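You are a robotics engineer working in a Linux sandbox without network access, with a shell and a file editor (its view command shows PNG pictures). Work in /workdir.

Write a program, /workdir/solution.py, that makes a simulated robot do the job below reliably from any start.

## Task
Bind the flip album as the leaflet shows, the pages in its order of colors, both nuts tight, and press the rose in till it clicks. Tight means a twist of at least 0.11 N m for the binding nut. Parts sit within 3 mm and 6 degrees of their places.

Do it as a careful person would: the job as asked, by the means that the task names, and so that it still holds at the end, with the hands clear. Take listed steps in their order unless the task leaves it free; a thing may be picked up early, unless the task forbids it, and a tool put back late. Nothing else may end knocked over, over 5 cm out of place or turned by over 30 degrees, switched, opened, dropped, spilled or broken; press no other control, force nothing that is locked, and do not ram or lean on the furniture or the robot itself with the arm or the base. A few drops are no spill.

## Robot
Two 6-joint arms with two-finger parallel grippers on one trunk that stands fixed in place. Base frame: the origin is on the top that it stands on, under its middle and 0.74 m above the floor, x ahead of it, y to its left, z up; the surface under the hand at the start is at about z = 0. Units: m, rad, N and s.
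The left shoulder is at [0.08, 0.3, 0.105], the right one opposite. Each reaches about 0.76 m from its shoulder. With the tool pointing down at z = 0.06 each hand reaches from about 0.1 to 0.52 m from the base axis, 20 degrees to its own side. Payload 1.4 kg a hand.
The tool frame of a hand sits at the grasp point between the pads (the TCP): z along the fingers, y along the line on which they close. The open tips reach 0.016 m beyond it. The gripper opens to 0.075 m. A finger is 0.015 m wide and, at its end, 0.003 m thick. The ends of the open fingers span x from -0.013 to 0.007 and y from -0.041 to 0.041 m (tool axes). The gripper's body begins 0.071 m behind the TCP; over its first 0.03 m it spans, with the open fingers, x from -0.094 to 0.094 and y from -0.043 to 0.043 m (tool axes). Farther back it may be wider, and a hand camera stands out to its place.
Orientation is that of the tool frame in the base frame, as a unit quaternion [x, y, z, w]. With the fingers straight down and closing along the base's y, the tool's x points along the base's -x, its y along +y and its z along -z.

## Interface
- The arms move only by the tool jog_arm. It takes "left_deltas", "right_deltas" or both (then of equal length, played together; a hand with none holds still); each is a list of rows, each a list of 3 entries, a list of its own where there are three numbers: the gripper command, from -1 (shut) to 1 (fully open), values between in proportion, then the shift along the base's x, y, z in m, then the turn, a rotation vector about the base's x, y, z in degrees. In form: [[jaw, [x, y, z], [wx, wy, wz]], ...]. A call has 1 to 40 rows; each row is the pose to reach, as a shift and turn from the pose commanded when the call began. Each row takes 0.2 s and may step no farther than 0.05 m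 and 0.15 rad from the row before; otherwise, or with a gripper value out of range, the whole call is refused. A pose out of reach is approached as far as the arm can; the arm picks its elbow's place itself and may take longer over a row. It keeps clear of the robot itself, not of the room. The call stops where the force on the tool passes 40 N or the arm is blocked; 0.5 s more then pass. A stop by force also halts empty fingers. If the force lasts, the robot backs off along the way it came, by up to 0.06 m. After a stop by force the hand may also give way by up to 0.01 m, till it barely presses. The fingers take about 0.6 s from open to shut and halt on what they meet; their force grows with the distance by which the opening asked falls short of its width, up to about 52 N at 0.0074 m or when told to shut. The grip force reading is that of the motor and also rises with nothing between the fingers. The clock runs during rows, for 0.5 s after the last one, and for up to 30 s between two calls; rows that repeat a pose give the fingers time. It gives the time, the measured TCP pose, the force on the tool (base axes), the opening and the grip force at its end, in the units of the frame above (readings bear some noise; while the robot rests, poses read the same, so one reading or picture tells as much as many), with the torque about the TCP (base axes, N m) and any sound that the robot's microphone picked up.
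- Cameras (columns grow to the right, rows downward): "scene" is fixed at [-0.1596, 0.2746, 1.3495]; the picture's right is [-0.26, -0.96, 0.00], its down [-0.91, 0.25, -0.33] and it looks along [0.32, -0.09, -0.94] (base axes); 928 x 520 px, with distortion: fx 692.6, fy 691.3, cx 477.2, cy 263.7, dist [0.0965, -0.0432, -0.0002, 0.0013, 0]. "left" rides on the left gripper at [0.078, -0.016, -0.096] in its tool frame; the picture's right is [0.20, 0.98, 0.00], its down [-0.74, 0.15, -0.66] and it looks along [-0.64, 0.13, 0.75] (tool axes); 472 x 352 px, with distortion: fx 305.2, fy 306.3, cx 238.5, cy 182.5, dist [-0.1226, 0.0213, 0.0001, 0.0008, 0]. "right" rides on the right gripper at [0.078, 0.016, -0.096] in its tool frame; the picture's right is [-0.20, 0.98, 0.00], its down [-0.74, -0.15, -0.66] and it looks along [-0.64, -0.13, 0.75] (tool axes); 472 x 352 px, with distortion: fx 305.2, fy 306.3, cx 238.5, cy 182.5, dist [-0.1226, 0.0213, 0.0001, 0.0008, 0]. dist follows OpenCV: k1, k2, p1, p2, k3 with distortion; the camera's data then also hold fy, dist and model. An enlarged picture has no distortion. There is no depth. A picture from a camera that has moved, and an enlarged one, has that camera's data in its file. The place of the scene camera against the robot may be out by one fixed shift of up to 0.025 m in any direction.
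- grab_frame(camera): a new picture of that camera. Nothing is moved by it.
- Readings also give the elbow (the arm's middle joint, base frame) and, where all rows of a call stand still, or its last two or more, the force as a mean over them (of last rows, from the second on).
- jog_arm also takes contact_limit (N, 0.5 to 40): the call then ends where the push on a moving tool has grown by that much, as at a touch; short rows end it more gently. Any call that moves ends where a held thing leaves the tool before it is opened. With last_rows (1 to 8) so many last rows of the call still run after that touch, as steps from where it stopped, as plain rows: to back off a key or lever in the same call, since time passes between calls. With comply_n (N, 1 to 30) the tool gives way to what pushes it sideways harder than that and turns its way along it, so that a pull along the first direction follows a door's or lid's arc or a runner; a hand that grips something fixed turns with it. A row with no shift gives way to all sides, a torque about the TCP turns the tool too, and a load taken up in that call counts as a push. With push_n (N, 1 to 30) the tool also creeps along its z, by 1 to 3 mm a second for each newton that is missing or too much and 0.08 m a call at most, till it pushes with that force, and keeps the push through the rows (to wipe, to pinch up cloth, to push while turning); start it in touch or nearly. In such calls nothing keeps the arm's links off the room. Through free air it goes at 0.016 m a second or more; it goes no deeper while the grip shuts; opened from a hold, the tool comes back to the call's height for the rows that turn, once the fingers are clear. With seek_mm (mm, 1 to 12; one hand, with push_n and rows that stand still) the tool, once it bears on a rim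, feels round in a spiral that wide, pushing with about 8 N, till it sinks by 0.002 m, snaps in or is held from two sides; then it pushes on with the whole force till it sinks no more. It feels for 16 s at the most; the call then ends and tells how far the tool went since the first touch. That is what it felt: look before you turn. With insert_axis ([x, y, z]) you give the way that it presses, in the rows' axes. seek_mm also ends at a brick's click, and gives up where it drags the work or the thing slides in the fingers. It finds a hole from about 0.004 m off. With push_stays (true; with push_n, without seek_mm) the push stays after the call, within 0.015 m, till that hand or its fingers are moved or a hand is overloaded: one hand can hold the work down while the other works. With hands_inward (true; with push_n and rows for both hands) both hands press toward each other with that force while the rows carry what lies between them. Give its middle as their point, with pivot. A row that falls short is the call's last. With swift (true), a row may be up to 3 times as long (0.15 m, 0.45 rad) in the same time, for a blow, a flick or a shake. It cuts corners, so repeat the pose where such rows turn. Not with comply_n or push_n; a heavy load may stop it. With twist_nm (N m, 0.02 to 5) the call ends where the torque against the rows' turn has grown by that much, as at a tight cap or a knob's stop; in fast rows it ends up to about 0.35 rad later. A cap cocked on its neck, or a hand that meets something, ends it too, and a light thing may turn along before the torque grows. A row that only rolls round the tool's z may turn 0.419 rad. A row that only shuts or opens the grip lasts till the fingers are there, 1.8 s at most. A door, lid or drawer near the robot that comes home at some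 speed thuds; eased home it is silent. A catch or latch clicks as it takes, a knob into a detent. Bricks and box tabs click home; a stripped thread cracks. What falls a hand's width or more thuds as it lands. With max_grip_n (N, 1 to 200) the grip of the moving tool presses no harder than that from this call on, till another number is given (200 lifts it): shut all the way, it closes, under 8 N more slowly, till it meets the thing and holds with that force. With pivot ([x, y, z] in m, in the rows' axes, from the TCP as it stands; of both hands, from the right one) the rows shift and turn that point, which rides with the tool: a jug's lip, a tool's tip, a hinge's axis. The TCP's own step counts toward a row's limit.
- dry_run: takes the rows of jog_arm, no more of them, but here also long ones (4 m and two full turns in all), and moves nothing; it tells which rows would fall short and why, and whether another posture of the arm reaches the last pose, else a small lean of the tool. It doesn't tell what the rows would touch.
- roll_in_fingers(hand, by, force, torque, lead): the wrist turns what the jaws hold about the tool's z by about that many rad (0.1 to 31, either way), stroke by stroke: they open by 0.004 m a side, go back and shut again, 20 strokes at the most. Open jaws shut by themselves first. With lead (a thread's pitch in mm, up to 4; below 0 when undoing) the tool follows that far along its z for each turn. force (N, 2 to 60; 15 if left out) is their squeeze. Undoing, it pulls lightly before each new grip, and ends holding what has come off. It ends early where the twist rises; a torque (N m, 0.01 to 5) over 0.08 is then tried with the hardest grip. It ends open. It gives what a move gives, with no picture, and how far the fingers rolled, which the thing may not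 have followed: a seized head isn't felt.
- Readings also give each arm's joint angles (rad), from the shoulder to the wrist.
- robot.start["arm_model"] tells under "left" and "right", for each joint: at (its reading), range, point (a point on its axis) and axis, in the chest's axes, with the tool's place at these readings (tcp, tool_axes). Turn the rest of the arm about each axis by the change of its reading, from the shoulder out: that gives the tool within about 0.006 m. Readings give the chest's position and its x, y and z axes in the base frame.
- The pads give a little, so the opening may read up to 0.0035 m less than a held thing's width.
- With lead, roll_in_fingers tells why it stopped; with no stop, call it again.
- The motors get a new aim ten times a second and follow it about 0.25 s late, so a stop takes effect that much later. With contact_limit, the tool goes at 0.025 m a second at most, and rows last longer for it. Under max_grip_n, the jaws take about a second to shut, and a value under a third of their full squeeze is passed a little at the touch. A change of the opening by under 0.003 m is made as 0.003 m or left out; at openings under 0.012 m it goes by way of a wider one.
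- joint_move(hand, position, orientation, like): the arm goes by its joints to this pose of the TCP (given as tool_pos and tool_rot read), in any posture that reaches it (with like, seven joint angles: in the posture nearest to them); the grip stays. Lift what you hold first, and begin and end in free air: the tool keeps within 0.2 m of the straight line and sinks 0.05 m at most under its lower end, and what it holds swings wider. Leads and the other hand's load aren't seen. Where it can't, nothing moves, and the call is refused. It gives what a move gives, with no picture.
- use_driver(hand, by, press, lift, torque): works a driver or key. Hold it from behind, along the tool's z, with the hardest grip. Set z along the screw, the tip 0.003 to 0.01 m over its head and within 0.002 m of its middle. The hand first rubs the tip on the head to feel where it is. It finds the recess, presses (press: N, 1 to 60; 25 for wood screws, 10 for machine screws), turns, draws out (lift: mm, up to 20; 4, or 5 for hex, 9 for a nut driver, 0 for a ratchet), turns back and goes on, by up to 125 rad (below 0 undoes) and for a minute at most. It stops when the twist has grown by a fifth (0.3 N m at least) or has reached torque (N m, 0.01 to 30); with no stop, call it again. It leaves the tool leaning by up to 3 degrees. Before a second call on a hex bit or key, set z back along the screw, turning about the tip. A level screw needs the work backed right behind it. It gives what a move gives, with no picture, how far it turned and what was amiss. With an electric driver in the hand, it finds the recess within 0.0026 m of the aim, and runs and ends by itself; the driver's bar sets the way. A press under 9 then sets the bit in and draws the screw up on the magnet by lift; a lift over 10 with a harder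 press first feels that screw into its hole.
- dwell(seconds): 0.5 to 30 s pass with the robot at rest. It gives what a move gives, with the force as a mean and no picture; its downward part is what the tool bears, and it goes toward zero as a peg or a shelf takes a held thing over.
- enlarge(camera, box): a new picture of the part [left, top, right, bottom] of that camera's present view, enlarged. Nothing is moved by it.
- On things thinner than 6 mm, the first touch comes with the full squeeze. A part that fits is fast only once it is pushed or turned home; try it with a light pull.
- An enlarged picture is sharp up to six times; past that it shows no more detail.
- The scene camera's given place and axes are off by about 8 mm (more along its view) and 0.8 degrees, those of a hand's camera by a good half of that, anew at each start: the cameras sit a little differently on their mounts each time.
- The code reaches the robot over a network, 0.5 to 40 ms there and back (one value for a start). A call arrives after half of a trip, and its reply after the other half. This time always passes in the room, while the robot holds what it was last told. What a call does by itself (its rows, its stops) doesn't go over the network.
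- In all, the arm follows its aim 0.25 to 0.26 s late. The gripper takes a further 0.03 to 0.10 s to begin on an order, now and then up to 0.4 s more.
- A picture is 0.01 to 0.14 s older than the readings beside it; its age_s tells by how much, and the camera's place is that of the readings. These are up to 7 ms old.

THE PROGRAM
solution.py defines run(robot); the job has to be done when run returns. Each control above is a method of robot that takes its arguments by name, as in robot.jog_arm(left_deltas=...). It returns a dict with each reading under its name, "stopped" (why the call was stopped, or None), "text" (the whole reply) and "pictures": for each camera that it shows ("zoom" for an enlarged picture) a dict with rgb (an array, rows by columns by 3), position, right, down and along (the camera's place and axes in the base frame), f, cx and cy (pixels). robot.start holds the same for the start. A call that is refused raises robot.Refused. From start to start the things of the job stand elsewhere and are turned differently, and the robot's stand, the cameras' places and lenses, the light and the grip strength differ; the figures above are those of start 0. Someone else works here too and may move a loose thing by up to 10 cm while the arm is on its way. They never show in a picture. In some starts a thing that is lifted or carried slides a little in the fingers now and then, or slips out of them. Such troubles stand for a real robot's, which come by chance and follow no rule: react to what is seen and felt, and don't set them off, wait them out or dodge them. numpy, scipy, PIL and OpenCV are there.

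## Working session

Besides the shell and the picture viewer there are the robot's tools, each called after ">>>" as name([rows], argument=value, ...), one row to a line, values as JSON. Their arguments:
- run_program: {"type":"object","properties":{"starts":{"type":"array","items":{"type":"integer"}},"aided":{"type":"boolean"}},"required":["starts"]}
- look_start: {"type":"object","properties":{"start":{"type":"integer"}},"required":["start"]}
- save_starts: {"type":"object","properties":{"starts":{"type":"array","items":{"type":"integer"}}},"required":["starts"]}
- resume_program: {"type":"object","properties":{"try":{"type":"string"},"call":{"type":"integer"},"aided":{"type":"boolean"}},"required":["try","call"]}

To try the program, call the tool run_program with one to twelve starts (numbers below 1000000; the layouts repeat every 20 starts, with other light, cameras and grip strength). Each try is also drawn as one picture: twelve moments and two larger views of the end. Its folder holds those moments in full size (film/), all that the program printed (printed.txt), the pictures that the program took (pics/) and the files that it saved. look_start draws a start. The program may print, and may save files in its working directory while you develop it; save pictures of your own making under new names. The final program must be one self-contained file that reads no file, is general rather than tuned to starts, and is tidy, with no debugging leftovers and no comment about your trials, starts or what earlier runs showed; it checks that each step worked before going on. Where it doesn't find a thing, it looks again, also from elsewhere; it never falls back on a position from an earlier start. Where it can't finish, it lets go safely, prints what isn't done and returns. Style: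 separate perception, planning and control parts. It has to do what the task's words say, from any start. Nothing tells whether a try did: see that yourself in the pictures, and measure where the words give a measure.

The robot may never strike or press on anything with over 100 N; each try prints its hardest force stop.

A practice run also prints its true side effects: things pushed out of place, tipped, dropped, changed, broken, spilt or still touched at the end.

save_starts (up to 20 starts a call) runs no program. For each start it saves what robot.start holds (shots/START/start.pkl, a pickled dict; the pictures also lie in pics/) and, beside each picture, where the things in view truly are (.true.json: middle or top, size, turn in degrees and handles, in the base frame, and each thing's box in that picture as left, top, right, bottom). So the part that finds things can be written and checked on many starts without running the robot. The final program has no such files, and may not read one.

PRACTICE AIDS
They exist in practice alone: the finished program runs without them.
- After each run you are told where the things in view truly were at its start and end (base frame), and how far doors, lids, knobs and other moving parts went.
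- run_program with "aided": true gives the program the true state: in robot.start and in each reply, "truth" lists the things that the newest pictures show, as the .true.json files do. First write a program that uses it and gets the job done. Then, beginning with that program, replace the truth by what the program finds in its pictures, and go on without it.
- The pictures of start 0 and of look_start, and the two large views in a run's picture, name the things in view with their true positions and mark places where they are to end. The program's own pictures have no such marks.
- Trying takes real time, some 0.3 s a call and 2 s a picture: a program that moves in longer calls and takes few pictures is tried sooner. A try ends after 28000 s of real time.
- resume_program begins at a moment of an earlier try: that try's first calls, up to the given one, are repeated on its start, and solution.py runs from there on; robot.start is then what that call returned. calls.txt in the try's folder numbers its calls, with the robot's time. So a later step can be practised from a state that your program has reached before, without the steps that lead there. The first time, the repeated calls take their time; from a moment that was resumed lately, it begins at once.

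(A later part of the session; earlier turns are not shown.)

```bash
cd /workdir && cat src/d_turned.py src/e_calibration.py src/e_world.py
```

```text
def turned_outline(profile, eye):
    """Points on the outline that a convex turned piece has from an eye, each with the outline's direction."""
    steps = np.diff(profile, axis=0)
    normals, out = unit(steps[:, ::-1] * (1, -1)), ring(32 if profile[:, 0].max() > 4 * MM else 16)
    level = normals[:, 0] * profile[:-1, 0] - normals[:, 1] * (eye[2] - profile[:-1, 1])
    facing = np.outer(normals[:, 0], out @ eye[:2]) > level[:, None]
    corner, spoke = np.nonzero(facing[:-1] != facing[1:])
    rims = profile[corner + 1]
    rows = [np.c_[rims[:, :1] * out[spoke], rims[:, 1], -out[spoke, 1], out[spoke, 0], np.zeros(len(spoke))]]
    for start, step, across, limit in zip(profile, steps, normals[:, 0] * length(eye[:2]), level):
        if abs(limit) < abs(across):
            for angle in np.arctan2(eye[1], eye[0]) + np.arccos(limit / across) * np.array([-1, 1]):
                spread = np.array([[np.cos(angle), np.sin(angle), 0], EZ])
                count = int(length(step) * length(unit(eye)[:2]) / (1.6 * MM))
                along = (np.arange(count)[:, None] + 0.5) / max(count, 1)
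                rows.append(np.c_[(start + step * along) @ spread, np.tile(unit(step @ spread), (count, 1))])
    rows = np.vstack(rows)
    return rows[:, :3], rows[:, 3:]


def silhouettes(view, pieces, seen):
    """The pieces with their hulls in the picture, the farthest first."""
    eye = inverse(seen)[2, 3]
    order = sorted(pieces, key=lambda piece: -max(piece.profile[0, 1] - eye, eye - piece.profile[-1, 1]))
    return [(piece, cv2.convexHull(view.pixels(apply(seen, turned_points(piece.profile))).astype(np.float32))) for piece in order]


def giving_way(profiles, colour):
    """High where a colour gives way to something else just ahead."""
    score = colour_score(profiles, colour)
    return (0.15 + 0.85 * score) * (1 - 0.7 * np.roll(score, -7, axis=1))


def match_outline(view, pieces, seen, reach, place=None, hidden=None):
    """Looks for the outline of a turned part that stands at place within a model which the camera sees at seen."""
    place = np.eye(4) if place is None else place
    where = seen @ place
    layers, matches = silhouettes(view, pieces, where), []
    scale = view.focal[0] / length(where[:3, 3])
    for index, (piece, own) in enumerate(layers):
        points, directions = turned_outline(piece.profile, inverse(where)[:3, 3])
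        pixels, ahead = view.pixels(apply(where, np.stack([points, points + directions * 1e-4])))
        normals = unit(ahead - pixels)[:, ::-1] * (-1, 1)
        normals *= np.sign(((pixels - own.mean(0)) * normals).sum(1))[:, None]
        covers = [hull for rank, (other, hull) in enumerate(layers) if rank > index or (rank < index and other.colour == piece.colour)]
        free = [all(cv2.pointPolygonTest(hull, tuple(pixel), True) < -0.7 for hull in covers) for pixel in pixels]
        expected = view.shows(pixels, hidden=hidden) & np.array(free, bool)
        tolerance = max(1.0, scale * max(piece.roughness, 0.25 * MM))
        offsets, strength = np.zeros((2, len(points)))
        if expected.any():
            span = np.ceil(min(reach * tolerance, max(reach, 4 * MM * scale)))
            profiles = edge_profiles(view, pixels, normals, span)
            offsets, strength = strongest_edges(profiles, giving_way(profiles, piece.colour), span)
        matches.append(Matches(apply(place, points), pixels + normals * offsets[:, None], normals / tolerance,
                               1.0 * (expected & (strength > 2.5)), expected, np.full(len(points), pieces.index(piece))))
    return Matches.joined(matches, 0)


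class Window:
    """The surroundings of a point in a picture, at a fixed scale, scored by the colours of a turned part."""

    CELL = 0.6 * MM
    SIZE = 121

    def __init__(self, view, part, point):
        self.view, self.part = view, part
        self.middle = view.pixels(point)
        self.step = self.CELL * view.focal[0] / point[2]
        cells = (np.mgrid[:self.SIZE, :self.SIZE].T - self.SIZE // 2) * self.step + self.middle
        colours = view.sample(cells, cv2.GaussianBlur(view.image, (0, 0), max(0.4 * self.step, 0.3)))
        self.known = view.shows(cells).astype(np.float32)
        self.scores = {colour: (colour_score(colours, colour) * self.known).astype(np.float32) for colour in part.main_colours}

    def regions(self, seen):
        """For each colour, the cells that the part fills with it and a band round them."""
        labels = np.zeros((self.SIZE, self.SIZE), np.uint8)
        colours = list(self.scores)
        for piece, hull in silhouettes(self.view, self.part.pieces, seen):
            corners = (((hull - self.middle) / self.step + self.SIZE // 2) * 8).round().astype(np.int32)
            cv2.fillConvexPoly(labels, corners, colours.index(piece.colour) + 1 if piece.colour in colours else 0, shift=3)
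        for index, colour in enumerate(colours):
            inside = (labels == index + 1).astype(np.uint8)
            band = cv2.dilate(inside, cv2.getStructuringElement(cv2.MORPH_ELLIPSE, (11, 11))) - inside
            yield self.part.main_colours[colour], self.scores[colour], inside.astype(np.float32), band.astype(np.float32)

    def agreement(self, seen):
        """1 where the picture has just the part's colours at a pose, 0 or less where it has no trace of it."""
        gain = total = 1e-6
        for weight, score, inside, band in self.regions(seen):
            gain += weight * (score * (2 * inside - band) - inside * self.known).sum()
            total += weight * inside.sum()
        return float(gain / total)

    def best_shift(self, seen):
        """The pose moved across the line of sight to where its colours agree best, and by how much they do."""
        gain, core = 0, (slice(30, -30),) * 2
        for weight, score, inside, band in self.regions(seen):
            gain = gain + weight * (cv2.matchTemplate(score, (2 * inside - band)[core], cv2.TM_CCORR) - inside.sum())
        cell = np.array(np.unravel_index(gain.argmax(), gain.shape))[::-1] - 30
        ray = self.view.rays(self.middle + cell * self.step)[0]
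        return float(gain.max()), pose(seen[:3, :3], ray * length(seen[:3, 3]))


TURNED_PRIOR = pose_information(0.01, 0.01, 0.01, 15 * DEG, 15 * DEG, 1 * DEG)


def fit_turned(view, part, point):
    """The best fit of a part near a point of the world, in whatever way it lies, with how its colours agree."""
    to_camera = inverse(view.camera)
    window = Window(view, part, apply(to_camera, point))
    guesses = sorted((window.best_shift(to_camera @ pose(rotation, point)) for rotation in part.attitudes), key=lambda guess: -guess[0])
    fits = [fit_edges(view, lambda at, reach: part.match(view, at, reach), seen, (6, 4, 3, 2), information=TURNED_PRIOR, model=part)
            for _, seen in guesses[:5]]
    for fit in fits:
        fit.agreement = window.agreement(fit.seen)
    return max(fits, key=lambda fit: fit.agreement + fit.share - 2 * part.unrest(fit.world))


def blobs(view, part, count=4):
    """Points at which a picture shows a spot of a part's size and colours, each with how much it stands out."""
    plan = Plan(view, 15 * MM)
    logs = np.log(plan.colours + 8)
    shade = logs.mean(2, keepdims=True)
    features = np.dstack([4 * (logs - shade), 0.7 * shade])
    coloured = np.max([colour_score(plan.colours, colour) for colour in part.main_colours if colour != "hole"], 0)
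    inner, fine = cv2.GaussianBlur(features, (0, 0), 2.0), cv2.GaussianBlur(features, (0, 0), 1.0)
    offsets = (ring(12) * 20 * MM / Plan.STEP).round().astype(int)
    contrasts = np.array([np.minimum(np.linalg.norm(inner - np.roll(fine, offset, (0, 1)), axis=2), 0.8)
                          * np.roll(plan.known, offset, (0, 1)) for offset in offsets])
    score = np.sort(contrasts, 0)[1:5].mean(0) * cv2.GaussianBlur(coloured * plan.known, (0, 0), 2.5) ** 2
    score = cv2.GaussianBlur(score, (0, 0), 1.0)
    peaks = np.argwhere((score >= cv2.dilate(score, np.ones((15, 15)))) & (score > 0.1))
    return sorted(((float(score[tuple(cell)]), plan.grid[tuple(cell)]) for cell in peaks), key=lambda blob: -blob[0])[:count]


def turned_candidates(view, part):
    """Places at which a wide picture may show a turned part, each with a score that is near 2 for a clear one."""
    fits = [(contrast, fit_turned(view, part, point)) for contrast, point in blobs(view, part) if contrast > 0.4]
    return [(contrast + fit.agreement + fit.share / 2 - 20 * max(abs(fit.world[2, 3] - 0.025) - 0.025, 0),
             view.on_plane(view.project(fit.world[:3, 3]), np.clip(fit.world[2, 3], 0.012, 0.06))[0]) for contrast, fit in fits]


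# ------------------------------------------------------------------------------------------- calibration

class Calibration:
    """Finds the errors of both arms from repeated sightings of boards that lie level at a known height."""

    JITTER = np.diag(np.repeat([0.5 * MM, 0.15 * DEG], 3) ** 2)
    DEPTH_SPREAD = 0.004

    def __init__(self, arms):
        self.arms, self.marks, self.sightings, self.first_fresh = arms, [], [], 0

    def clear(self):
        self.marks, self.sightings, self.first_fresh = [], [], 0

    def disturb(self):
        """Things have been touched, so that later sightings are no longer matched with earlier ones."""
        self.first_fresh = len(self.marks)

    def add(self, arm, fit, z, reach=4 * MM):
        """Notes a sighting and gives its mark. Within the reach it counts as one more of a board sighted before."""
        place = levelled(fit.world, z)
        for index, mark in list(enumerate(self.marks))[self.first_fresh:]:
            if mark.model is fit.model and length(mark.position - place[:3, 3]) < reach:
                break
        else:
            index, mark = len(self.marks), Flat(fit.model, place)
            self.marks.append(mark)
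        flip = flat_pose(0, 0, 0, np.pi if fit.model.name == "spacer" and mark.place[:2, 0] @ place[:2, 0] < 0 else 0)
        held = arm.mount @ fit.seen @ flip
        depth = np.r_[fit.matches.points[fit.good].mean(0) - inverse(fit.seen)[:3, 3], 0, 0, 0] * self.DEPTH_SPREAD
        own, hand = adjoint(flip), adjoint(inverse(held))
        spread = own @ (np.linalg.inv(fit.information + LOOSE_PRIOR) + np.outer(depth, depth)) @ own.T + hand @ self.JITTER @ hand.T
        self.sightings.append((self.arms.index(arm), fit.view.joints, held, np.linalg.inv(spread), index))
        return mark

    def solve(self, scales=(4, 4)):
        """One round for each scale, which is the size in spreads from which a sighting counts as stray."""
        size = len(CalibratedChain.USUAL)
        first_mark = size * len(self.arms)
        prior = np.r_[np.tile(CalibratedChain.SPREAD ** -2, len(self.arms)), np.ones(3 * len(self.marks))]
        for scale in scales:
            normal = np.diag(prior)
            pull = prior * np.r_[np.concatenate([arm.chain.USUAL - arm.chain.errors for arm in self.arms]),
                                 np.zeros(3 * len(self.marks))]
            for arm, joints, held, information, mark in self.sightings:
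                hand, slopes = self.arms[arm].chain.sensitivity(joints)
                to_mark = inverse(self.marks[mark].place)
                error = pose_vector(to_mark @ hand @ held)
                slopes = np.c_[adjoint(to_mark) @ slopes, -np.eye(6)[:, [0, 1, 5]]]
                weighted = slopes.T @ information / (1 + error @ information @ error / scale ** 2)
                at = np.r_[arm * size + np.arange(size), first_mark + 3 * mark + np.arange(3)]
                normal[np.ix_(at, at)] += weighted @ slopes
                pull[at] -= weighted @ error
            step = np.linalg.solve(normal, pull)
            for arm, change in zip(self.arms, step[:first_mark].reshape(-1, size)):
                arm.chain.adopt(arm.chain.errors + change)
            for mark, (x, y, yaw) in zip(self.marks, step[first_mark:].reshape(-1, 3)):
                mark.place = mark.place @ flat_pose(x, y, 0, yaw)
        for arm in self.arms:
            for view in arm.views:
                view.camera = arm.chain.hand(view.joints) @ arm.mount


# ------------------------------------------------------------------------------------------- world model

class Thing:
    """A loose part and where it was last seen or put. It is lost when that place is no more than a hint."""

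    def __init__(self, model, place):
        self.model, self.place, self.lost = model, place, False

    @property
    def name(self):
        return self.model.name

    @property
    def position(self):
        return self.place[:3, 3]

    @property
    def bottom(self):
        return lowest(self.place, self.model.points)

    def boxes(self):
        return [(self.place, *self.model.bounds)]

    def match(self, view, seen, reach, hidden=None):
        raise NotImplementedError

    def fit(self, view, seen, reaches, hidden=None, **prior):
        return fit_edges(view, lambda at, reach: self.match(view, at, reach, hidden), seen, reaches, model=self.model, **prior)


class Flat(Thing):
    """A cover, page or spacer."""

    def match(self, view, seen, reach, hidden=None):
        return match_board(view, self.model, seen, reach, hidden=hidden)

    def is_clear(self, fit):
        return fit.share > 0.72 and fit.count > 60 and fit.spread < 1.0 * MM and looks_right(fit.view, self.model, fit.seen)

    def fit_near(self, view, place):
        """The best fit within about a centimetre of a place."""
        fits = []
        for offset in np.vstack([np.zeros(2), ring(6) * 6 * MM, ring(8) * 12 * MM]):
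            guess = inverse(view.camera) @ place @ pose(None, (*offset, 0))
            fits.append(self.fit(view, guess, (8, 5, 3, 2), information=lying_prior(1)))
            if fits[-1].share > 0.9 and self.is_clear(fits[-1]):
                break
        return max(fits, key=lambda fit: fit.share + self.is_clear(fit))

    def find(self, view):
        """Fits of parts of this kind anywhere in a picture."""
        for height, slack, share in ((0.012, 3, 0.84), (0.04, 3, 0.84), (0.02, 6, 0.74)):
            fits = find_boards(view, [self.name], slack, height, share)
            if fits:
                break
        return fits


class Round(Thing):
    """A nut or the rose."""

    def match(self, view, seen, reach, hidden=None):
        return match_outline(view, self.model.pieces, seen, reach, hidden=hidden)

    def is_clear(self, fit):
        return fit.share > 0.68 and fit.count > 32 and fit.agreement > 0.42 and -8 * MM < lowest(fit.world, self.model.points) < 0.07

    def resting(self, fit, levels):
        """The fit's pose, moved along the line of sight onto the level that it is seen to rest on."""
        place = fit.world
        if tilt_of(place) < 7 * DEG:
            place = pose(None, place[:3, 3])
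        drop = min((lowest(place, self.model.points) - level for level in levels), key=abs)
        sight = place[:3, 3] - fit.view.camera[:3, 3]
        return shifted(place, -sight * drop / sight[2]) if abs(drop) < 3.2 * MM else place


class Album(Flat):
    """The back cover with the layers that are on its posts and what is fixed on top."""

    def __init__(self, place, layers=None):
        super().__init__(BOARDS["back"], place)
        self.layers = layers or [(self.model, np.eye(4))]
        self.fittings = []

    @property
    def top(self):
        return sum(board.thickness for board, _ in self.layers)

    @staticmethod
    def seat(board, z):
        return flat_pose(0, HOLE_Y - board.hole_y, z, 0)

    def with_layer(self, board):
        return Album(self.place, self.layers + [(board, self.seat(board, self.top))])

    def boxes(self):
        low, high = self.model.bounds
        panel = self.layers[-1][0].height - self.layers[-1][0].thickness
        posts = [(self.place, (x - 5 * MM, HOLE_Y - 3 * MM, 0), (x + 5 * MM, HOLE_Y + 3 * MM, POST_TOP)) for x in (-HOLE_X, HOLE_X)]
        fittings = [(self.place @ place, *(part.bounds * (0.9, 0.9, 1))) for part, place in self.fittings]
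        return [(self.place, low, (high[0], high[1], self.top + panel))] + posts + fittings

    def match(self, view, seen, reach, hidden=None):
        """By the tips of the posts and by the uppermost page or cover."""
        hidden = (view.hidden if hidden is None else hidden).copy()
        for part, place in self.fittings:
            view.hide(apply(seen @ place, part.points), 3, hidden)
        matches = [match_outline(view, [POST_THREAD], seen, reach, pose(None, hole), hidden) for hole in self.model.holes()]
        board, place = self.layers[-1]
        if board.name == "spacer":
            view.hide(apply(seen @ place, board.corners(1 * MM)), 2, hidden)
            board, place = self.layers[-2]
        return Matches.joined(matches + [match_board(view, board, seen, reach, place, hidden)])

    def is_clear(self, fit):
        return fit.share > 0.72 and fit.count > 90 and fit.spread < 1.0 * MM

    def find(self, view):
        guesses = [fit.seen @ flat_pose(0, 0, 0, yaw) @ inverse(place) for board, place in self.layers[-2:]
                   for fit in find_boards(view, [board.name], 2, MAT_TOP + place[2, 3], 0.6)
                   for yaw in ((0, np.pi) if board.name == "spacer" else (0,))]
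        fits = [self.fit(view, guess, (5, 3, 2), information=lying_prior(1)) for guess in guesses]
        return [fit for fit in fits if self.is_clear(fit)]


def fixed_boxes():
    """The robot's own pole and arm bases, and the wall at its right."""
    spans = [((-0.05, -0.045, 0), (0.045, 0.045, 0.6)), ((-1, -1, 0), (1, -0.42, 1))]
    for y in (-0.3, 0.3):
        spans += [((0.03, y - 0.03, 0), (0.09, y + 0.03, 0.12)), ((0.02, y - 0.1, 0), (0.1, y + 0.1, 0.008))]
    return [(np.eye(4), low, high) for low, high in spans]


def rest_boxes(board, place):
    """The two rails on which a board lies."""
    reach = board.half_width + 15 * MM
    return [(place, (x - 5 * MM, -reach, -9 * MM), (x + 5 * MM, reach, -0.5 * MM)) for x in (-30 * MM, 30 * MM)]


def leaflet_box(spacer):
    """The leaflet stands behind the spacers and leans back."""
    away = spacer @ flat_pose(0, 0, 0, 0 if spacer[0, 0] > 0 else np.pi)
    foot = levelled(away, 0) @ pose(turn(EY * 25 * DEG), (HALF_LENGTH + 22 * MM, 0, 0))
    return foot, (0, -0.23, 0), (0.05, 0.23, 0.3)


class World:
    def __init__(self):
        self.things, self.fixed = [], fixed_boxes()

    def named(self, name):
        return [thing for thing in self.things if thing.name == name]

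    def obstacles(self, *left_out):
        return Obstacles(self.fixed + [box for thing in self.things if thing not in left_out for box in thing.boxes()])

    def is_taken(self, thing, point):
        """Whether another part of the same kind is known to be at a point."""
        twins = [other.position for other in self.named(thing.name) if other is not thing]
        for album in self.named("back"):
            twins += [apply(album.place, place[:3, 3]) for model, place in album.layers[1:] + album.fittings if model is thing.model]
        return any(length((point - twin) * (1, 1, 0.3)) < 14 * MM for twin in twins)
```

```bash
cd /workdir && cat src/f_plan.py src/g_control.py
```

```text
# ---------------------------------------------------------------------------------------------- planning

SAFE_HEIGHT = 75 * MM
CLEAR_SIGHT = unit(np.array([0.0, -0.2, 1.0]))


class Obstacles:
    """Boxes that the hand keeps clear of, each given by a pose and its two far corners in that frame."""

    def __init__(self, boxes):
        self.frames = np.array([inverse(place) for place, _, _ in boxes])
        low, high = (np.array([box[index] for box in boxes], float) for index in (1, 2))
        self.middles, self.halves = (low + high) / 2, (high - low) / 2

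    def clearance(self, points):
        local = np.einsum("bij,nj->bni", self.frames[:, :3, :3], points) + self.frames[:, None, :3, 3]
        outside = np.abs(local - self.middles[:, None]) - self.halves[:, None]
        return float((np.linalg.norm(np.maximum(outside, 0), axis=2) + np.minimum(outside.max(2), 0)).min())


def joint_line(chain, start, goal, step=0.1):
    count = int(max(np.abs(goal - start).max() / step, length(chain.hand(goal)[:3, 3] - chain.hand(start)[:3, 3]) / 0.03))
    return list(np.linspace(start, goal, count + 2)[1:])


def straight_line(chain, start, goal, step, lever=0.1):
    """Joint angles along a straight line from the joint angles start to the pose goal."""
    first = chain.hand(start)
    count = int(max(length(goal[:3, 3] - first[:3, 3]) / step, length(turn_vector(goal[:3, :3] @ first[:3, :3].T)) / 0.08)) + 1
    path = [start]
    for index in range(1, count + 1):
        path.append(chain.nearest(between(first, goal, index / count), path[-1], lever, spare=0.015)[0])
    return path[1:]


def climb(chain, joints, points, height, outward=0.0):
    """The way up till all points are above a height. Where the arm ends, the hand leans."""
    path = []
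    for _ in range(3):
        hand = chain.hand(joints)
        missing = height - lowest(hand, points)
        if missing < 3 * MM:
            break
        way = EZ + turn(EZ * chain.bearing(hand[:3, 3])) @ EX * outward
        path += straight_line(chain, joints, shifted(hand, way * missing), 15 * MM, lever=0.02)
        joints = path[-1]
    return path


def routes(chain, start, goal, points, obstacles, height=SAFE_HEIGHT):
    """Ways up, across and down, the best first. points are those of the hand and its load in the tool's frame."""
    def room(path):
        hands = [chain.hand(joints) for joints in path]
        return min(min(lowest(hand, points) - height + 20 * MM, obstacles.clearance(apply(hand, points))) for hand in hands)

    def way_out(joints, extra, wide):
        hand = chain.hand(joints)
        close = wide and chain.radius(hand[:3, 3]) < 0.2
        path = [joints] + climb(chain, joints, points, height + extra, 0.7 * close)
        if close:
            hand = chain.hand(path[-1])
            path += straight_line(chain, path[-1], pose(hand[:3, :3], chain.around(0.22, chain.bearing(hand[:3, 3]), hand[2, 3])), 20 * MM)
        return path

    tight = []
    for wide, extra in itertools.product((False, True), (0, 20 * MM, 45 * MM)):
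        up, down = way_out(start, extra, wide), way_out(goal, extra, wide)
        middle = (up[-1] + down[-1]) / 2
        over = chain.nearest(pose(chain.hand(middle)[:3, :3], chain.around(0.27, -middle[0], 0.13)), middle, 0.02)[0]
        for across in (joint_line(chain, up[-1], down[-1]),
                       joint_line(chain, up[-1], over) + joint_line(chain, over, down[-1])):
            path, free = up[1:] + across + down[-2::-1], room(across)
            if free > 10 * MM:
                yield path
            else:
                tight.append((free, path))
    for _, path in sorted(tight, key=lambda entry: -entry[0]):
        yield path


def viewpoints(chain, mount, target, distance, roll, obstacles):
    """Joint angles at which the camera sees a target clear of the fingers, the best first."""
    bearing, points = chain.bearing(target), hand_points(FULL_OPENING)
    sight = apply(mount, CLEAR_SIGHT * distance)
    options = [(abs(tilt) + abs(swing) / 2, tilt, swing) for tilt in range(-40, 50, 8) for swing in range(-100, 101, 25)]
    for _, tilt, swing in sorted(options):
        rotation = hand_rotation(bearing, tilt * DEG) @ turn(-EZ * (roll + swing * DEG))
        hand = pose(rotation, target - rotation @ sight)
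        if lowest(hand, points) > SAFE_HEIGHT and obstacles.clearance(apply(hand, points)) > 15 * MM:
            joints = chain.solve(hand, spare=0.06)
            if joints is not None:
                yield joints


class Grip:
    """A way to hold a part: the hand's pose in the part's frame, the jaw's opening before, and the squeeze."""

    def __init__(self, hand, opening, force, cost, room=2.5 * MM):
        self.hand, self.opening, self.force, self.cost, self.room = hand, opening, force, cost, room

    @property
    def pitch(self):
        """The angle between the fingers and the part's own downward direction."""
        return float(np.arccos(np.clip(-self.hand[2, 2], -1, 1)))


def tips_at(rotation, x, y, z):
    """The hand's pose with the middle of its tips over x, y and their lowest corner at z."""
    middle = rotation @ (EZ * TIP)
    return pose(rotation, np.array([x, y, z + TIP_HALF_WIDTH * abs(rotation[2, 0])]) - middle)


def floor_under(thing):
    return MAT_TOP if thing.bottom > MAT_TOP / 2 else 0.0


def board_grips(thing):
    """Grips across a board's long edges. On a rest the tips reach below it; on the table they touch that."""
    board, grips = thing.model, []
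    for (margin, room, penalty), along in itertools.product(((15, 2.5, 0), (8, 1.0, 40), (6, -2.5, 120)), (0, -14, 14, -28, 28)):
        opening = board.width + margin * MM
        for tilt, heading in itertools.product((0, 8, 14, 20, 26, 32, -8, -16, -28), (0, np.pi)):
            hand = tips_at(hand_rotation(heading, tilt * DEG), along * MM, 0, -3.2 * MM)
            lack = max(floor_under(thing) - 1 * MM - lowest(thing.place @ hand, hand_points(opening)), 0)
            if lack < board.thickness + 2 * MM:
                grips.append(Grip(raised(hand, lack), opening, 12, abs(tilt - 3) + 1.5 * abs(along) + penalty, room * MM))
    return grips


def turned_grips(thing, chain, view):
    """Grips across a round part's waist. They cost less the more they run along its axis and the freer they land."""
    part, axis, grips = thing.model, thing.place[:3, 2], []
    lean, bearing = np.arctan2(axis[1], axis[0]), chain.bearing(thing.position)
    headings = (lean, lean + np.pi) if abs(axis[2]) < np.cos(10 * DEG) else bearing + np.arange(-120, 121, 15) * DEG
    for heading, tilt, (margin, penalty) in itertools.product(headings, range(-40, 41, 5), ((14, 0), (8, 10))):
        rotation, opening = hand_rotation(heading, tilt * DEG), part.width + margin * MM
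        hand, points = pose(rotation, thing.position - rotation[:, 2] * (TIP - 6.5 * MM)), hand_points(opening)
        lack = max(thing.bottom + 3 * MM - lowest(hand, points), 0)
        if lack < 4 * MM:
            hand = shifted(hand, -rotation[:, 2] * lack / abs(rotation[2, 2]))
            grip = Grip(inverse(thing.place) @ hand, opening, 14, penalty + abs(wrap(heading - bearing)) * 2, 1.5 * MM)
            grip.cost += grip.pitch / DEG
            if view is not None:
                low = apply(hand, points)
                low = low[(low[:, 2] < thing.bottom + 18 * MM) & ~view.covers(apply(thing.place, part.points), low)]
                grip.cost += 4 * view.clutter(low).sum() if len(low) else 0
            grips.append(grip)
    return grips


def backed_off(hand, distance):
    """A pose on the way in to another: between straight above it and straight behind it."""
    return shifted(hand, unit(EZ - hand[:3, 2]) * distance)


def can_work_at(chain, hand, opening, obstacles, lift=15 * MM, room=2.5 * MM):
    """Joint angles for a pose from which the hand can also rise straight, or None."""
    if obstacles.clearance(apply(hand, hand_points(opening))) < room:
        return None
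    joints = chain.solve(hand, spare=0.05)
    if joints is None or chain.nearest(raised(hand, lift), joints, spare=0.04)[1] > 0.3 * MM:
        return None
    return joints


def spots_for(thing, chains, obstacles, keep_off):
    """Level poses on the table which all these arms reach and which are clear of known things, the nearest first."""
    footprint = thing.model.points * (1, 1, 0) + EZ * 10 * MM
    spots = []
    for x, y in itertools.product(np.arange(0.08, 0.42, 0.02), np.arange(-0.14, 0.62, 0.02)):
        point = np.array([x, y, 0])
        if all(0.2 < chain.radius(point) < 0.39 for chain in chains) and length((point - keep_off)[:2]) > 0.11:
            for yaw in (0, 45, 90, 135) if isinstance(thing, Flat) else (0,):
                spot = flat_pose(x, y, 0, yaw * DEG)
                room = min(obstacles.clearance(apply(spot, footprint)), 40 * MM)
                if room > 18 * MM:
                    spots.append((length(point - thing.position) - 5 * room, spot))
    return [spot for _, spot in sorted(spots, key=lambda entry: entry[0])]


def ways_to_set_down(thing, grip, spot):
    """Poses of a held thing on a spot, the most upright first."""
    if isinstance(thing, Flat):
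        return [spot, spot @ flat_pose(0, 0, 0, np.pi)]
    rotations = [hand_rotation(heading * DEG, tilt * DEG) @ grip.hand[:3, :3].T for tilt in range(-40, 41, 5) for heading in range(0, 360, 30)]
    rotations = [rotation for rotation in rotations if tilt_of(rotation) < max(tilt_of(thing.place) + 3 * DEG, 8 * DEG)]
    return [pose(rotation, (*spot[:2, 3], thing.model.standing(rotation, spot[2, 3]))) for rotation in sorted(rotations, key=tilt_of)]


# ----------------------------------------------------------------------------------------------- control

class Arm:
    """Moves one arm by its calibrated model, makes up for the friction of its joints and takes its pictures."""

    LAG = np.array([5, 9, 12, 7, 8, 7]) * 1e-3

    def __init__(self, robot, side):
        self.robot, self.side = robot, side
        self.chain = CalibratedChain(robot.start, side)
        self.note(robot.start)
        self.given_mount = inverse(self.reading) @ View(robot.start["pictures"][side]).reported
        self.mount = self.given_mount
        self.aim, self.goal, self.sense, self.doubt = self.reading, self.joints, np.zeros(6), 0.9
        self.jaw, self.held, self.parked = FULL_OPENING, None, True
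        self.views = weakref.WeakSet()

    def note(self, reply):
        self.reply = reply
        self.reading = pose(Rotation.from_quat(reply[self.side + "_tool_rot"]).as_matrix(), reply[self.side + "_tool_pos"])
        coarse = np.array(reply[self.side + "_joint angles"])[Chain.USED]
        self.joints = 0.3 * coarse + 0.7 * self.chain.plain.nearest(self.reading, coarse, spare=-0.1)[0]
        self.opening = reply[self.side + "_opening"]
        self.force = np.array(reply[self.side + "_wrist_force"])

    @property
    def hand(self):
        return self.chain.hand(self.joints)

    def look(self):
        return self.adopt(View(self.robot.grab_frame(camera=self.side)["pictures"][self.side]))

    def look_closely(self, view, target, size):
        """An enlarged picture of what lies round a point that the present view shows."""
        whole = np.array([view.width, view.height])
        half = whole / 2 * np.clip(size * view.focal[1] / view.height / apply(inverse(view.camera), target)[2], 1 / 6, 0.7)
        low = np.clip(view.project(target) - half, 0, whole - 2 * half)
        box = [int(value) for value in (*low, *(low + 2 * half))]
        return self.adopt(View(self.robot.enlarge(camera=self.side, box=box)["pictures"]["zoom"]))

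    def adopt(self, view):
        view.joints, view.opening = self.joints, self.opening
        self.views.add(view)
        self.update(view)
        return view

    def update(self, view):
        view.camera = self.chain.hand(view.joints) @ self.mount
        view.hide_fingers(self.mount)

    def commands(self, path):
        """Poses that lead each joint by its lag, close enough together to be rows."""
        poses = [self.aim]
        for joints in path:
            step = joints - self.goal
            self.sense = np.where(np.abs(step) > 0.0012, np.sign(step), self.sense)
            self.goal = joints
            last, target = poses[-1], self.chain.plain.hand(joints + self.LAG * self.sense)
            gap = pose_vector(inverse(last) @ target)
            count = int(max(length(gap[:3]) / 0.048, length(gap[3:]) / 0.145)) + 1
            poses += [between(last, target, (index + 1) / count) for index in range(count)]
        return poses[1:]

    def row(self, aim):
        return [2 * self.jaw / FULL_OPENING - 1, (aim[:3, 3] - self.aim[:3, 3]).tolist(),
                (turn_vector(aim[:3, :3] @ self.aim[:3, :3].T) / DEG).tolist()]

    def jog(self, rows, aim, **options):
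        """Tells whether the rows, which end at the aim, ran without a stop."""
        self.note(self.robot.jog_arm(**{self.side + "_deltas": rows}, **options))
        self.aim, self.parked = aim, False
        arrived = not self.reply["stopped"] and "out of reach" not in self.reply["text"]
        if not arrived:
            self.lose_aim()
        return arrived

    def follow(self, path, free=True, **options):
        """Runs through joint angles; tells whether it got to the end without a stop."""
        poses = self.commands(path or [self.goal])
        for first in range(0, len(poses), 40):
            part = poses[first:first + 40]
            if not self.jog([self.row(aim) for aim in part], part[-1], **options):
                return False
        if free:
            self.aim = between(self.aim, self.chain.plain.hand(self.joints + self.LAG * self.sense), self.doubt)
            self.doubt = max(0.3, 0.6 * self.doubt)
        return True

    def lose_aim(self):
        """The robot has set a new aim by itself; the next free moves will show where."""
        self.aim, self.goal, self.sense, self.doubt = self.reading, self.joints, np.zeros(6), 0.9

    def rebase(self):
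        """Makes the next move start from where the hand is, not from where it was sent."""
        self.goal = self.joints
        self.aim = self.chain.plain.hand(self.joints + self.LAG * self.sense)

    def try_out(self, path):
        rows = [self.row(self.chain.plain.hand(joints)) for joints in path[::-1][::len(path) // 40 + 1][::-1]]
        try:
            return self.robot.dry_run(**{self.side + "_deltas": rows})["text"]
        except self.robot.Refused:
            return ""

    def may_stand_at(self, joints):
        """Whether the robot finds a posture clear of its own body. It is asked only where that is near."""
        position = self.chain.hand(joints)[:3, 3]
        if self.chain.radius(position) > 0.21 and length(position[:2]) > 0.19:
            return True
        return "no clear posture" not in self.try_out([joints])

    def travel(self, joints, points, obstacles, height=SAFE_HEIGHT):
        """Takes the best way that the robot's own body leaves free; tells whether it arrived."""
        for path in routes(self.chain, self.goal, joints, points, obstacles, height):
            if "fall short" not in self.try_out(path):
                return self.follow(path + [joints])
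        return False

    def holds(self, width):
        return abs(self.opening - width + 1.2 * MM) < 3 * MM

    def slide(self, hand, step=10 * MM, lever=0.1, **options):
        return self.follow(straight_line(self.chain, self.goal, hand, step, lever), **options)

    def ease_to(self, hand, run_up=9 * MM, stages=3):
        """Comes to a pose from above in stages, each joint moving one way only, and corrects the aim after each."""
        joints = self.chain.nearest(hand, self.goal, spare=0.015)[0]
        way = joints - self.chain.nearest(raised(hand, run_up), joints, spare=0.015)[0]
        way = np.where(np.abs(way) > 0.003, np.sign(way), 1) * np.maximum(np.abs(way), 0.009)
        path = straight_line(self.chain, self.goal, self.chain.hand(joints - 1.4 * way), 15 * MM)
        for left in np.linspace(1, 0, stages + 1):
            self.doubt = max(self.doubt, 0.6)
            if not self.follow(path + [joints - left * way] * 2):
                return False
            path = []
        return True

    def settle(self, hand, tolerance=1.0 * MM, **approach):
        """Tells whether the hand came to a pose closely enough; its height counts half."""
        for _ in range(3):
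            if not self.ease_to(hand, **approach):
                return False
            if gap_between(raised(self.hand, (hand[2, 3] - self.hand[2, 3]) / 2), hand) < tolerance:
                return True
        return gap_between(self.hand, hand) < 3 * tolerance

    def lower(self, distance, overtravel=3 * MM, step=3 * MM, **options):
        """Goes on straight down from where the hand is; it may come to rest on something."""
        self.rebase()
        goal = raised(self.hand, -distance)
        extra = 0.0
        while self.slide(raised(goal, -extra), step, free=False, **options):
            missing = self.hand[2, 3] - goal[2, 3]
            if missing < 0.4 * MM or extra >= overtravel:
                return True
            extra = min(extra + missing + 0.3 * MM, overtravel)
        return False

    def set_jaw(self, opening, force=None):
        """Moves the fingers, with the joints' lead taken back so that the hand stays where it is."""
        self.goal, self.sense = self.joints, np.zeros(6)
        aim = self.commands([self.goal])[-1]
        rows = [self.row(aim)]
        self.jaw = float(np.clip(opening, 0, FULL_OPENING))
        self.jog(rows + [self.row(aim)] * 3, aim, **({} if force is None else {"max_grip_n": force}))
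```

```bash
cd /workdir && cat src/h_look.py src/i_handle.py
```

```text
# ------------------------------------------------------------------------------------------------ looking

PAGE_ORDER = ("pink", "yellow", "green", "blue", "purple")
LAYERS = [name for page in PAGE_ORDER for name in ("spacer", page)] + ["front"]
# Where each arm looks first, and where it looks for what is still missing: radius, bearing and roll in degrees.
SURVEY = {"left": [(0.40, -15, 0), (0.50, -42, 0), (0.40, -58, 0), (0.34, -55, -70), (0.25, -48, 0), (0.17, -45, 0),
                   (0.25, -10, 0), (0.30, 5, 70), (0.40, 25, 0), (0.18, 50, 0), (0.38, 55, 0)],
          "right": [(0.44, -2, 0), (0.42, 18, 0), (0.45, 42, 0), (0.36, 58, 50), (0.36, 48, -60), (0.24, 45, 0),
                    (0.20, 100, 0), (0.22, 5, 0)]}
OUTSKIRTS = {"left": [(0.11, 40, 0), (0.11, -30, 0), (0.20, -95, 0), (0.28, 30, -60), (0.22, 95, 0), (0.38, 85, 0),
                      (0.52, 55, 0), (0.52, 30, 0), (0.52, 5, 0)],
             "right": [(0.11, 0, 0), (0.11, 65, 0), (0.28, 75, 0), (0.33, 25, 60), (0.33, -8, 0), (0.54, 0, 0), (0.54, 18, 0)]}
CLOSE_UP = 75 * MM


class Unfinished(Exception):
    """A step failed for good."""


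class Lookout:
    """Finds things with the hands' cameras and keeps the world model and the calibration up to date."""

    def __init__(self, arms, world):
        self.arms, self.world = arms, world
        self.calibration = Calibration(arms)

    def park(self, arm):
        if not arm.parked:
            arm.jaw = FULL_OPENING
            arm.parked = arm.travel(arm.chain.rest, hand_points(FULL_OPENING), self.world.obstacles())

    def make_room_for(self, arm):
        for other in self.arms:
            if other is not arm:
                self.park(other)

    def look_at(self, arm, target, distance=0.27, roll=0.0):
        """A picture of a point, or None where the arm cannot see it."""
        obstacles = self.world.obstacles()
        for joints in itertools.islice(viewpoints(arm.chain, arm.mount, target, distance, roll, obstacles), 25):
            self.make_room_for(arm)
            arm.jaw = FULL_OPENING
            if arm.may_stand_at(joints) and arm.travel(joints, hand_points(FULL_OPENING), obstacles):
                return arm.look()
        return None

    def look_with_either(self, target, roll=0.0):
        for arm in sorted(self.arms, key=lambda arm: arm.chain.radius(target) + 0.15 * arm.parked):
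            view = self.look_at(arm, target, 0.25 + max(target[2] - 0.03, 0), roll)
            if view is not None:
                return arm, view
        return None, None

    def sweep(self, arm, targets):
        for radius, bearing, roll in targets[arm.side]:
            view = self.look_at(arm, arm.chain.around(radius, bearing * DEG, 0.01), roll=roll * DEG)
            if view is not None:
                yield view

    def views_for(self, hints):
        """Takes pictures of likely places, then of the first one's surroundings, then of the whole table."""
        targets = [(hint, 0) for hint in hints]
        if hints:
            targets += [(hints[0], 60), (hints[0], -60)] + [(hints[0] + np.r_[0.09 * out, 0], 0) for out in ring(6)]
        for target, roll in targets:
            arm, view = self.look_with_either(target, roll * DEG)
            if view is not None:
                yield arm, view
        for targets in (OUTSKIRTS, SURVEY):
            for arm in sorted(self.arms, key=lambda arm: arm.chain.radius(hints[0]) if hints else 0):
                for view in self.sweep(arm, targets):
                    yield arm, view

    def sight(self, arm, thing, view):
        """Updates a thing's place from a picture; tells whether that shows it about where it was."""
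        if isinstance(thing, Round):
            return self.sight_closely(arm, thing, view, thing.position)
        fit = thing.fit_near(view, thing.place)
        say("sight", thing.name, fit.share, fit.count, pose_vector(inverse(thing.place) @ fit.world), fit.world[2, 3] * 1e3, tilt_of(fit.world) / DEG)
        if not thing.is_clear(fit):
            return False
        thing.place = fit.world
        for level in (MAT_TOP, REST_TOP):
            if abs(thing.position[2] - level) < 2 * MM and tilt_of(thing.place) < 1.3 * DEG:
                mark = self.calibration.add(arm, fit, level)
                self.calibration.solve((4,))
                thing.place = mark.place
        return True

    def sight_closely(self, arm, thing, view, point):
        if not view.shows(view.project(point)):
            return False
        fit = fit_turned(arm.look_closely(view, point, CLOSE_UP), thing.model, point)
        say("close", thing.name, fit.share, fit.count, fit.agreement, fit.world[:3, 3], tilt_of(fit.world) / DEG, lowest(fit.world, thing.model.points) * 1e3)
        if not thing.is_clear(fit) or self.world.is_taken(thing, fit.world[:3, 3]):
            return False
        thing.place = thing.resting(fit, (0, MAT_TOP, REST_TOP + 4 * MM))
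        return True

    def candidates(self, thing, views):
        """Likely places of a round part in these pictures, the likeliest first."""
        fixtures, points = Obstacles([box for box in self.world.fixed if box[2][2] > 0.1]), []
        for score, point in sorted((entry for view in views for entry in turned_candidates(view, thing.model)), key=lambda entry: -entry[0]):
            if (score > 1.0 and fixtures.clearance(point[None]) > 5 * MM and not self.world.is_taken(thing, point)
                    and all(length((point - other)[:2]) > 20 * MM for other in points)):
                points.append(point)
        return points

    def spot(self, arm, thing, view):
        """Looks for a thing anywhere in a picture."""
        if isinstance(thing, Round):
            return any(self.sight_closely(arm, thing, view, point) for point in self.candidates(thing, [view])[:2])
        places = [fit.world for fit in thing.find(view) if not self.world.is_taken(thing, fit.world[:3, 3])]
        if places:
            thing.place = min(places, key=lambda place: length(place[:3, 3] - thing.position))
            say("spotted", thing.name, thing.position, turn_vector(thing.place[:3, :3]) / DEG)
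        return bool(places)

    def locate(self, thing, hints=None):
        hints = [np.array([*thing.position[:2], 0.015])] if hints is None else hints
        if not any(self.spot(arm, thing, view) for arm, view in self.views_for(hints)):
            raise Unfinished(f"cannot find the {thing.name}")

    def calibrate(self):
        """Looks over the table with both arms and calibrates them by the boards; gives the pictures and the boards."""
        views = {}
        for arm in self.arms:
            views[arm] = list(self.sweep(arm, SURVEY))
            arm.mount = inverse(locate_mount(views[arm], arm.given_mount).seen)
            for view in views[arm]:
                arm.update(view)
                for fit in find_boards(view, PAGE_ORDER + ("front",), slack=3):
                    if fit.extent > 0.55:
                        self.calibration.add(arm, fit, REST_TOP, reach=0.1)
        self.calibration.solve((300, 100, 30, 10, 5))
        self.calibration.clear()
        fits = [(arm, fit) for arm in views for view in views[arm] for fit in find_boards(view, BOARDS)]
        for arm, fit in fits:
            if fit.model.name != "back":
                self.calibration.add(arm, fit, REST_TOP, reach=15 * MM)
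        self.calibration.solve((10, 4, 4))
        return [view for arm in views for view in views[arm]], [fit for _, fit in fits]

    def survey(self):
        """Finds all parts of the album."""
        views, fits = self.calibrate()
        for name in ["back"] + LAYERS:
            thing = Album(np.eye(4)) if name == "back" else Flat(BOARDS[name], np.eye(4))
            own = [fit for fit in fits if fit.model.name == name and not self.world.is_taken(thing, fit.world[:3, 3])]
            if own:
                thing.place = min(own, key=lambda fit: fit.spread).world
            else:
                self.locate(thing, [twin.position for twin in self.world.named(name)])
            self.world.things.append(thing)
            if abs(thing.position[2] - REST_TOP) < 4 * MM:
                self.world.fixed += rest_boxes(thing.model, levelled(thing.place, REST_TOP))
        self.world.fixed.append(leaflet_box(sorted(self.world.named("spacer"), key=lambda thing: thing.position[1])[2].place))
        for part in (NUT, NUT, ROSE):
            thing = Round(part, np.eye(4))
            self.locate(thing, self.candidates(thing, views)[:3])
            self.world.things.append(thing)


# ----------------------------------------------------------------------------------------------- handling

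HELD_PRIOR = pose_information(4 * MM, 0.7 * MM, 3 * MM, 2 * DEG, 8 * DEG, 1.5 * DEG)
JUST_GRIPPED_PRIOR = pose_information(3 * MM, 0.7 * MM, 0.6 * MM, 2 * DEG, 4 * DEG, 1.5 * DEG)
CARRY_HEIGHT = 55 * MM


class Setback(Exception):
    """A part has slipped, or what it was meant for is not as expected."""


class Handler:
    """Picks things up, carries them and puts them down."""

    def __init__(self, lookout, keep_off):
        self.lookout, self.world, self.keep_off = lookout, lookout.world, keep_off
        self.left = lookout.arms[0]

    def reaches(self, arm, hand, opening, *left_out, **limits):
        joints = can_work_at(arm.chain, hand, opening, self.world.obstacles(*left_out), **limits)
        return joints is not None and arm.may_stand_at(joints)

    def choose_grip(self, arm, thing, suits, view=None, skip=0):
        """The cheapest grip that the arm can take and that suits what comes next, or None."""
        if arm.chain.radius(thing.position) > 0.66:
            return None
        grips = board_grips(thing) if isinstance(thing, Flat) else turned_grips(thing, arm.chain, view)
        good = (grip for grip in sorted(grips, key=lambda grip: grip.cost)
                if self.reaches(arm, thing.place @ grip.hand, grip.opening, thing, room=grip.room) and suits(grip))
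        first = list(itertools.islice(good, skip + 1))
        return first[-1] if first else None

    def approach(self, arm, thing, grip):
        """Goes above a thing and looks at it; gives the picture if it lies as thought, else finds it anew."""
        hand, before = thing.place @ grip.hand, thing.place
        above = arm.chain.nearest(backed_off(hand, 70 * MM if isinstance(thing, Album) else 45 * MM), arm.chain.solve(hand), lever=0.02)[0]
        self.lookout.make_room_for(arm)
        arm.jaw = max(grip.opening, 50 * MM) if isinstance(thing, Round) else grip.opening
        if not arm.travel(above, hand_points(arm.jaw), self.world.obstacles()):
            return None
        view = arm.look()
        if not (self.lookout.sight(arm, thing, view) or self.lookout.spot(arm, thing, view)):
            self.lookout.locate(thing)
            return None
        turned = length(before[:3, 2] - thing.place[:3, 2]) / 3 if isinstance(thing, Round) else gap_between(before, thing.place) * 12
        return view if length(before[:3, 3] - thing.position) < 8 * MM and turned < 0.1 else None

    def pick(self, arm, thing, suits):
        """Takes a thing with a grip that suits what comes next and lifts it a little; None where there is none."""
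        for attempt in range(7):
            grip = self.choose_grip(arm, thing, suits, skip=attempt // 2)
            if grip is None:
                return None
            view = self.approach(arm, thing, grip)
            grip = view and self.choose_grip(arm, thing, suits, view, skip=attempt // 2)
            if not grip:
                continue
            hand, arm.jaw = thing.place @ grip.hand, grip.opening
            if length(turn_vector(hand[:3, :3] @ arm.hand[:3, :3].T)) > 12 * DEG and not self.approach(arm, thing, grip):
                continue
            if self.grasp(arm, thing, grip, shifted(hand, thing.position - (hand @ inverse(grip.hand))[:3, 3])):
                return grip
            self.let_go(arm, grip.opening)
        raise Unfinished(f"could not pick up the {thing.name}")

    def grasp(self, arm, thing, grip, hand):
        arm.jaw = grip.opening
        arm.settle(raised(hand, 20 * MM if isinstance(thing, Round) else 12 * MM), 1.5 * MM, stages=1)
        arm.lower(arm.hand[2, 3] - hand[2, 3], overtravel=1.5 * MM)
        arm.set_jaw(0, grip.force)
        say("grip", thing.name, grip.cost, arm.opening, arm.reply[arm.side + "_grip_force"], pose_vector(inverse(hand) @ arm.hand))
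        self.lookout.calibration.disturb()
        arm.held = inverse(arm.hand) @ thing.place
        arm.held[1, 3] = inverse(grip.hand)[1, 3]
        if isinstance(thing, Round):
            axis = unit(arm.held[:3, 2] * (1, 0, 1))
            arm.held[:3, :3] = np.c_[np.cross(EY, axis), EY, axis]
        prior = JUST_GRIPPED_PRIOR if isinstance(thing, Round) else HELD_PRIOR
        if not (arm.holds(thing.model.width) and self.measure_held(arm, thing, arm.look(), prior)):
            return False
        arm.slide(raised(hand, 15 * MM), step=5 * MM)
        return True

    def let_go(self, arm, opening, rise=25 * MM):
        arm.set_jaw(opening)
        arm.held = None
        arm.slide(raised(arm.hand, rise / 2), step=6 * MM, lever=0.03)
        arm.slide(backed_off(arm.hand, rise / 2), lever=0.03)

    def carry(self, arm, thing, place, height=CARRY_HEIGHT):
        joints = arm.chain.solve(place @ inverse(arm.held))
        points = np.vstack([hand_points(thing.model.width), apply(arm.held, thing.model.points)])
        if not (arm.holds(thing.model.width) and joints is not None and arm.travel(joints, points, self.world.obstacles(thing), height)):
            raise Setback

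    def measure_held(self, arm, thing, view, prior=HELD_PRIOR):
        """Updates how a thing sits in the fingers; tells whether the picture shows it there."""
        if isinstance(thing, Round):
            view = arm.look_closely(view, (arm.hand @ arm.held)[:3, 3], CLOSE_UP)
        fits = []
        for reaches in ((5, 3, 2), (16, 12, 8, 5, 3, 2)):
            fits.append(thing.fit(view, inverse(arm.mount) @ arm.held, reaches, information=prior))
            say("held", fits[-1].share, fits[-1].count, pose_vector(inverse(arm.held) @ arm.mount @ fits[-1].seen))
            if fits[-1].share > 0.7:
                break
        fit = max(fits, key=lambda fit: fit.share)
        if fit.share < 0.5 or fit.count < 18:
            return False
        arm.held = arm.mount @ fit.seen
        return True

    def check_held(self, arm, thing):
        view = arm.look()
        if not (arm.holds(thing.model.width) and self.measure_held(arm, thing, view)):
            raise Setback
        return view

    def put(self, arm, thing, place, grip):
        """Sets a held thing down. Where the floor is higher than thought, the arm's give takes that up."""
        self.carry(arm, thing, raised(place, 20 * MM), height=45 * MM)
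        self.measure_held(arm, thing, arm.look())
        arm.ease_to(raised(place, 10 * MM) @ inverse(arm.held), stages=1)
        floor = lowest(place, thing.model.points)
        arm.lower(min(lowest(arm.hand @ arm.held, thing.model.points) - floor,
                      lowest(arm.hand, hand_points(grip.opening)) - min(floor, MAT_TOP) + 1 * MM), overtravel=1 * MM)
        thing.place = place
        self.let_go(arm, grip.opening)

    def attempt(self, arm, thing, suits, deliver):
        """Picks a thing up and delivers it; tells whether there was a grip for that.

        After a setback the thing goes back where it came from, or is looked for if it has left the hand.
        """
        grip = self.pick(arm, thing, suits)
        if grip is None:
            return False
        origin = thing.place
        for step in (lambda: deliver(grip), lambda: self.put(arm, thing, origin, grip)):
            try:
                step()
                return True
            except Setback:
                say("SETBACK", thing.name, arm.opening, (arm.hand @ arm.held)[:3, 3])
                arm.set_jaw(0)
                if not arm.holds(thing.model.width):
                    break
                arm.slide(raised(arm.hand, max(CARRY_HEIGHT + 15 * MM - lowest(arm.hand @ arm.held, thing.model.points), 0)), 5 * MM)
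        thing.place, thing.lost = arm.hand @ arm.held, True
        self.let_go(arm, grip.opening, 10 * MM)
        return True

    def free_spot(self, arm, thing):
        """A place on the table that this arm and the left one reach and that is seen to be bare."""
        spots = spots_for(thing, [arm.chain, self.left.chain], self.world.obstacles(thing), self.keep_off)
        low, high = thing.model.bounds[:, :2] + np.array([[-12], [12]]) * MM
        footprint = np.array([(x, y, 3 * MM) for x in np.arange(low[0], high[0], 5 * MM) for y in np.arange(low[1], high[1], 5 * MM)])
        for _ in range(5):
            view = self.lookout.look_at(arm, spots[0][:3, 3]) if spots else None
            for spot in spots if view else []:
                if view.is_bare(apply(spot, footprint)):
                    return spot
            spots = [spot for spot in spots if length(spot[:3, 3] - spots[0][:3, 3]) > 50 * MM]
        raise Unfinished(f"no room to set the {thing.name} down")

    def rearrange(self, thing):
        """Moves a thing to where the left arm gets at it well, and turns it as far upright as one move can."""
        options = [(self.choose_grip(arm, thing, lambda grip: True), arm) for arm in self.lookout.arms]
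        for _, arm in sorted((option for option in options if option[0]), key=lambda option: option[0].cost):
            spot = self.free_spot(arm, thing)

            def way(grip):
                return next((place for place in ways_to_set_down(thing, grip, spot)
                             if self.reaches(arm, place @ grip.hand, grip.opening, thing, lift=25 * MM, room=5 * MM)), None)

            def deliver(grip):
                place = way(grip)
                say("rearrange", thing.name, arm.side, place[:3, 3], grip.pitch / DEG, tilt_of(place) / DEG)
                self.put(arm, thing, place, grip)
                thing.lost = True

            if self.attempt(arm, thing, lambda grip: way(grip) is not None, deliver):
                return
        raise Unfinished(f"no way to take hold of the {thing.name}")

    def bring(self, thing, suits, deliver, is_done):
        """Has the left arm deliver a thing, as often as it takes till it is seen to be in its place."""
        for _ in range(10):
            if thing.lost:
                self.lookout.locate(thing)
                thing.lost = False
            if not self.attempt(self.left, thing, suits, deliver):
                self.rearrange(thing)
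            elif is_done():
                return
        raise Unfinished(f"the {thing.name} does not get to its place")
```

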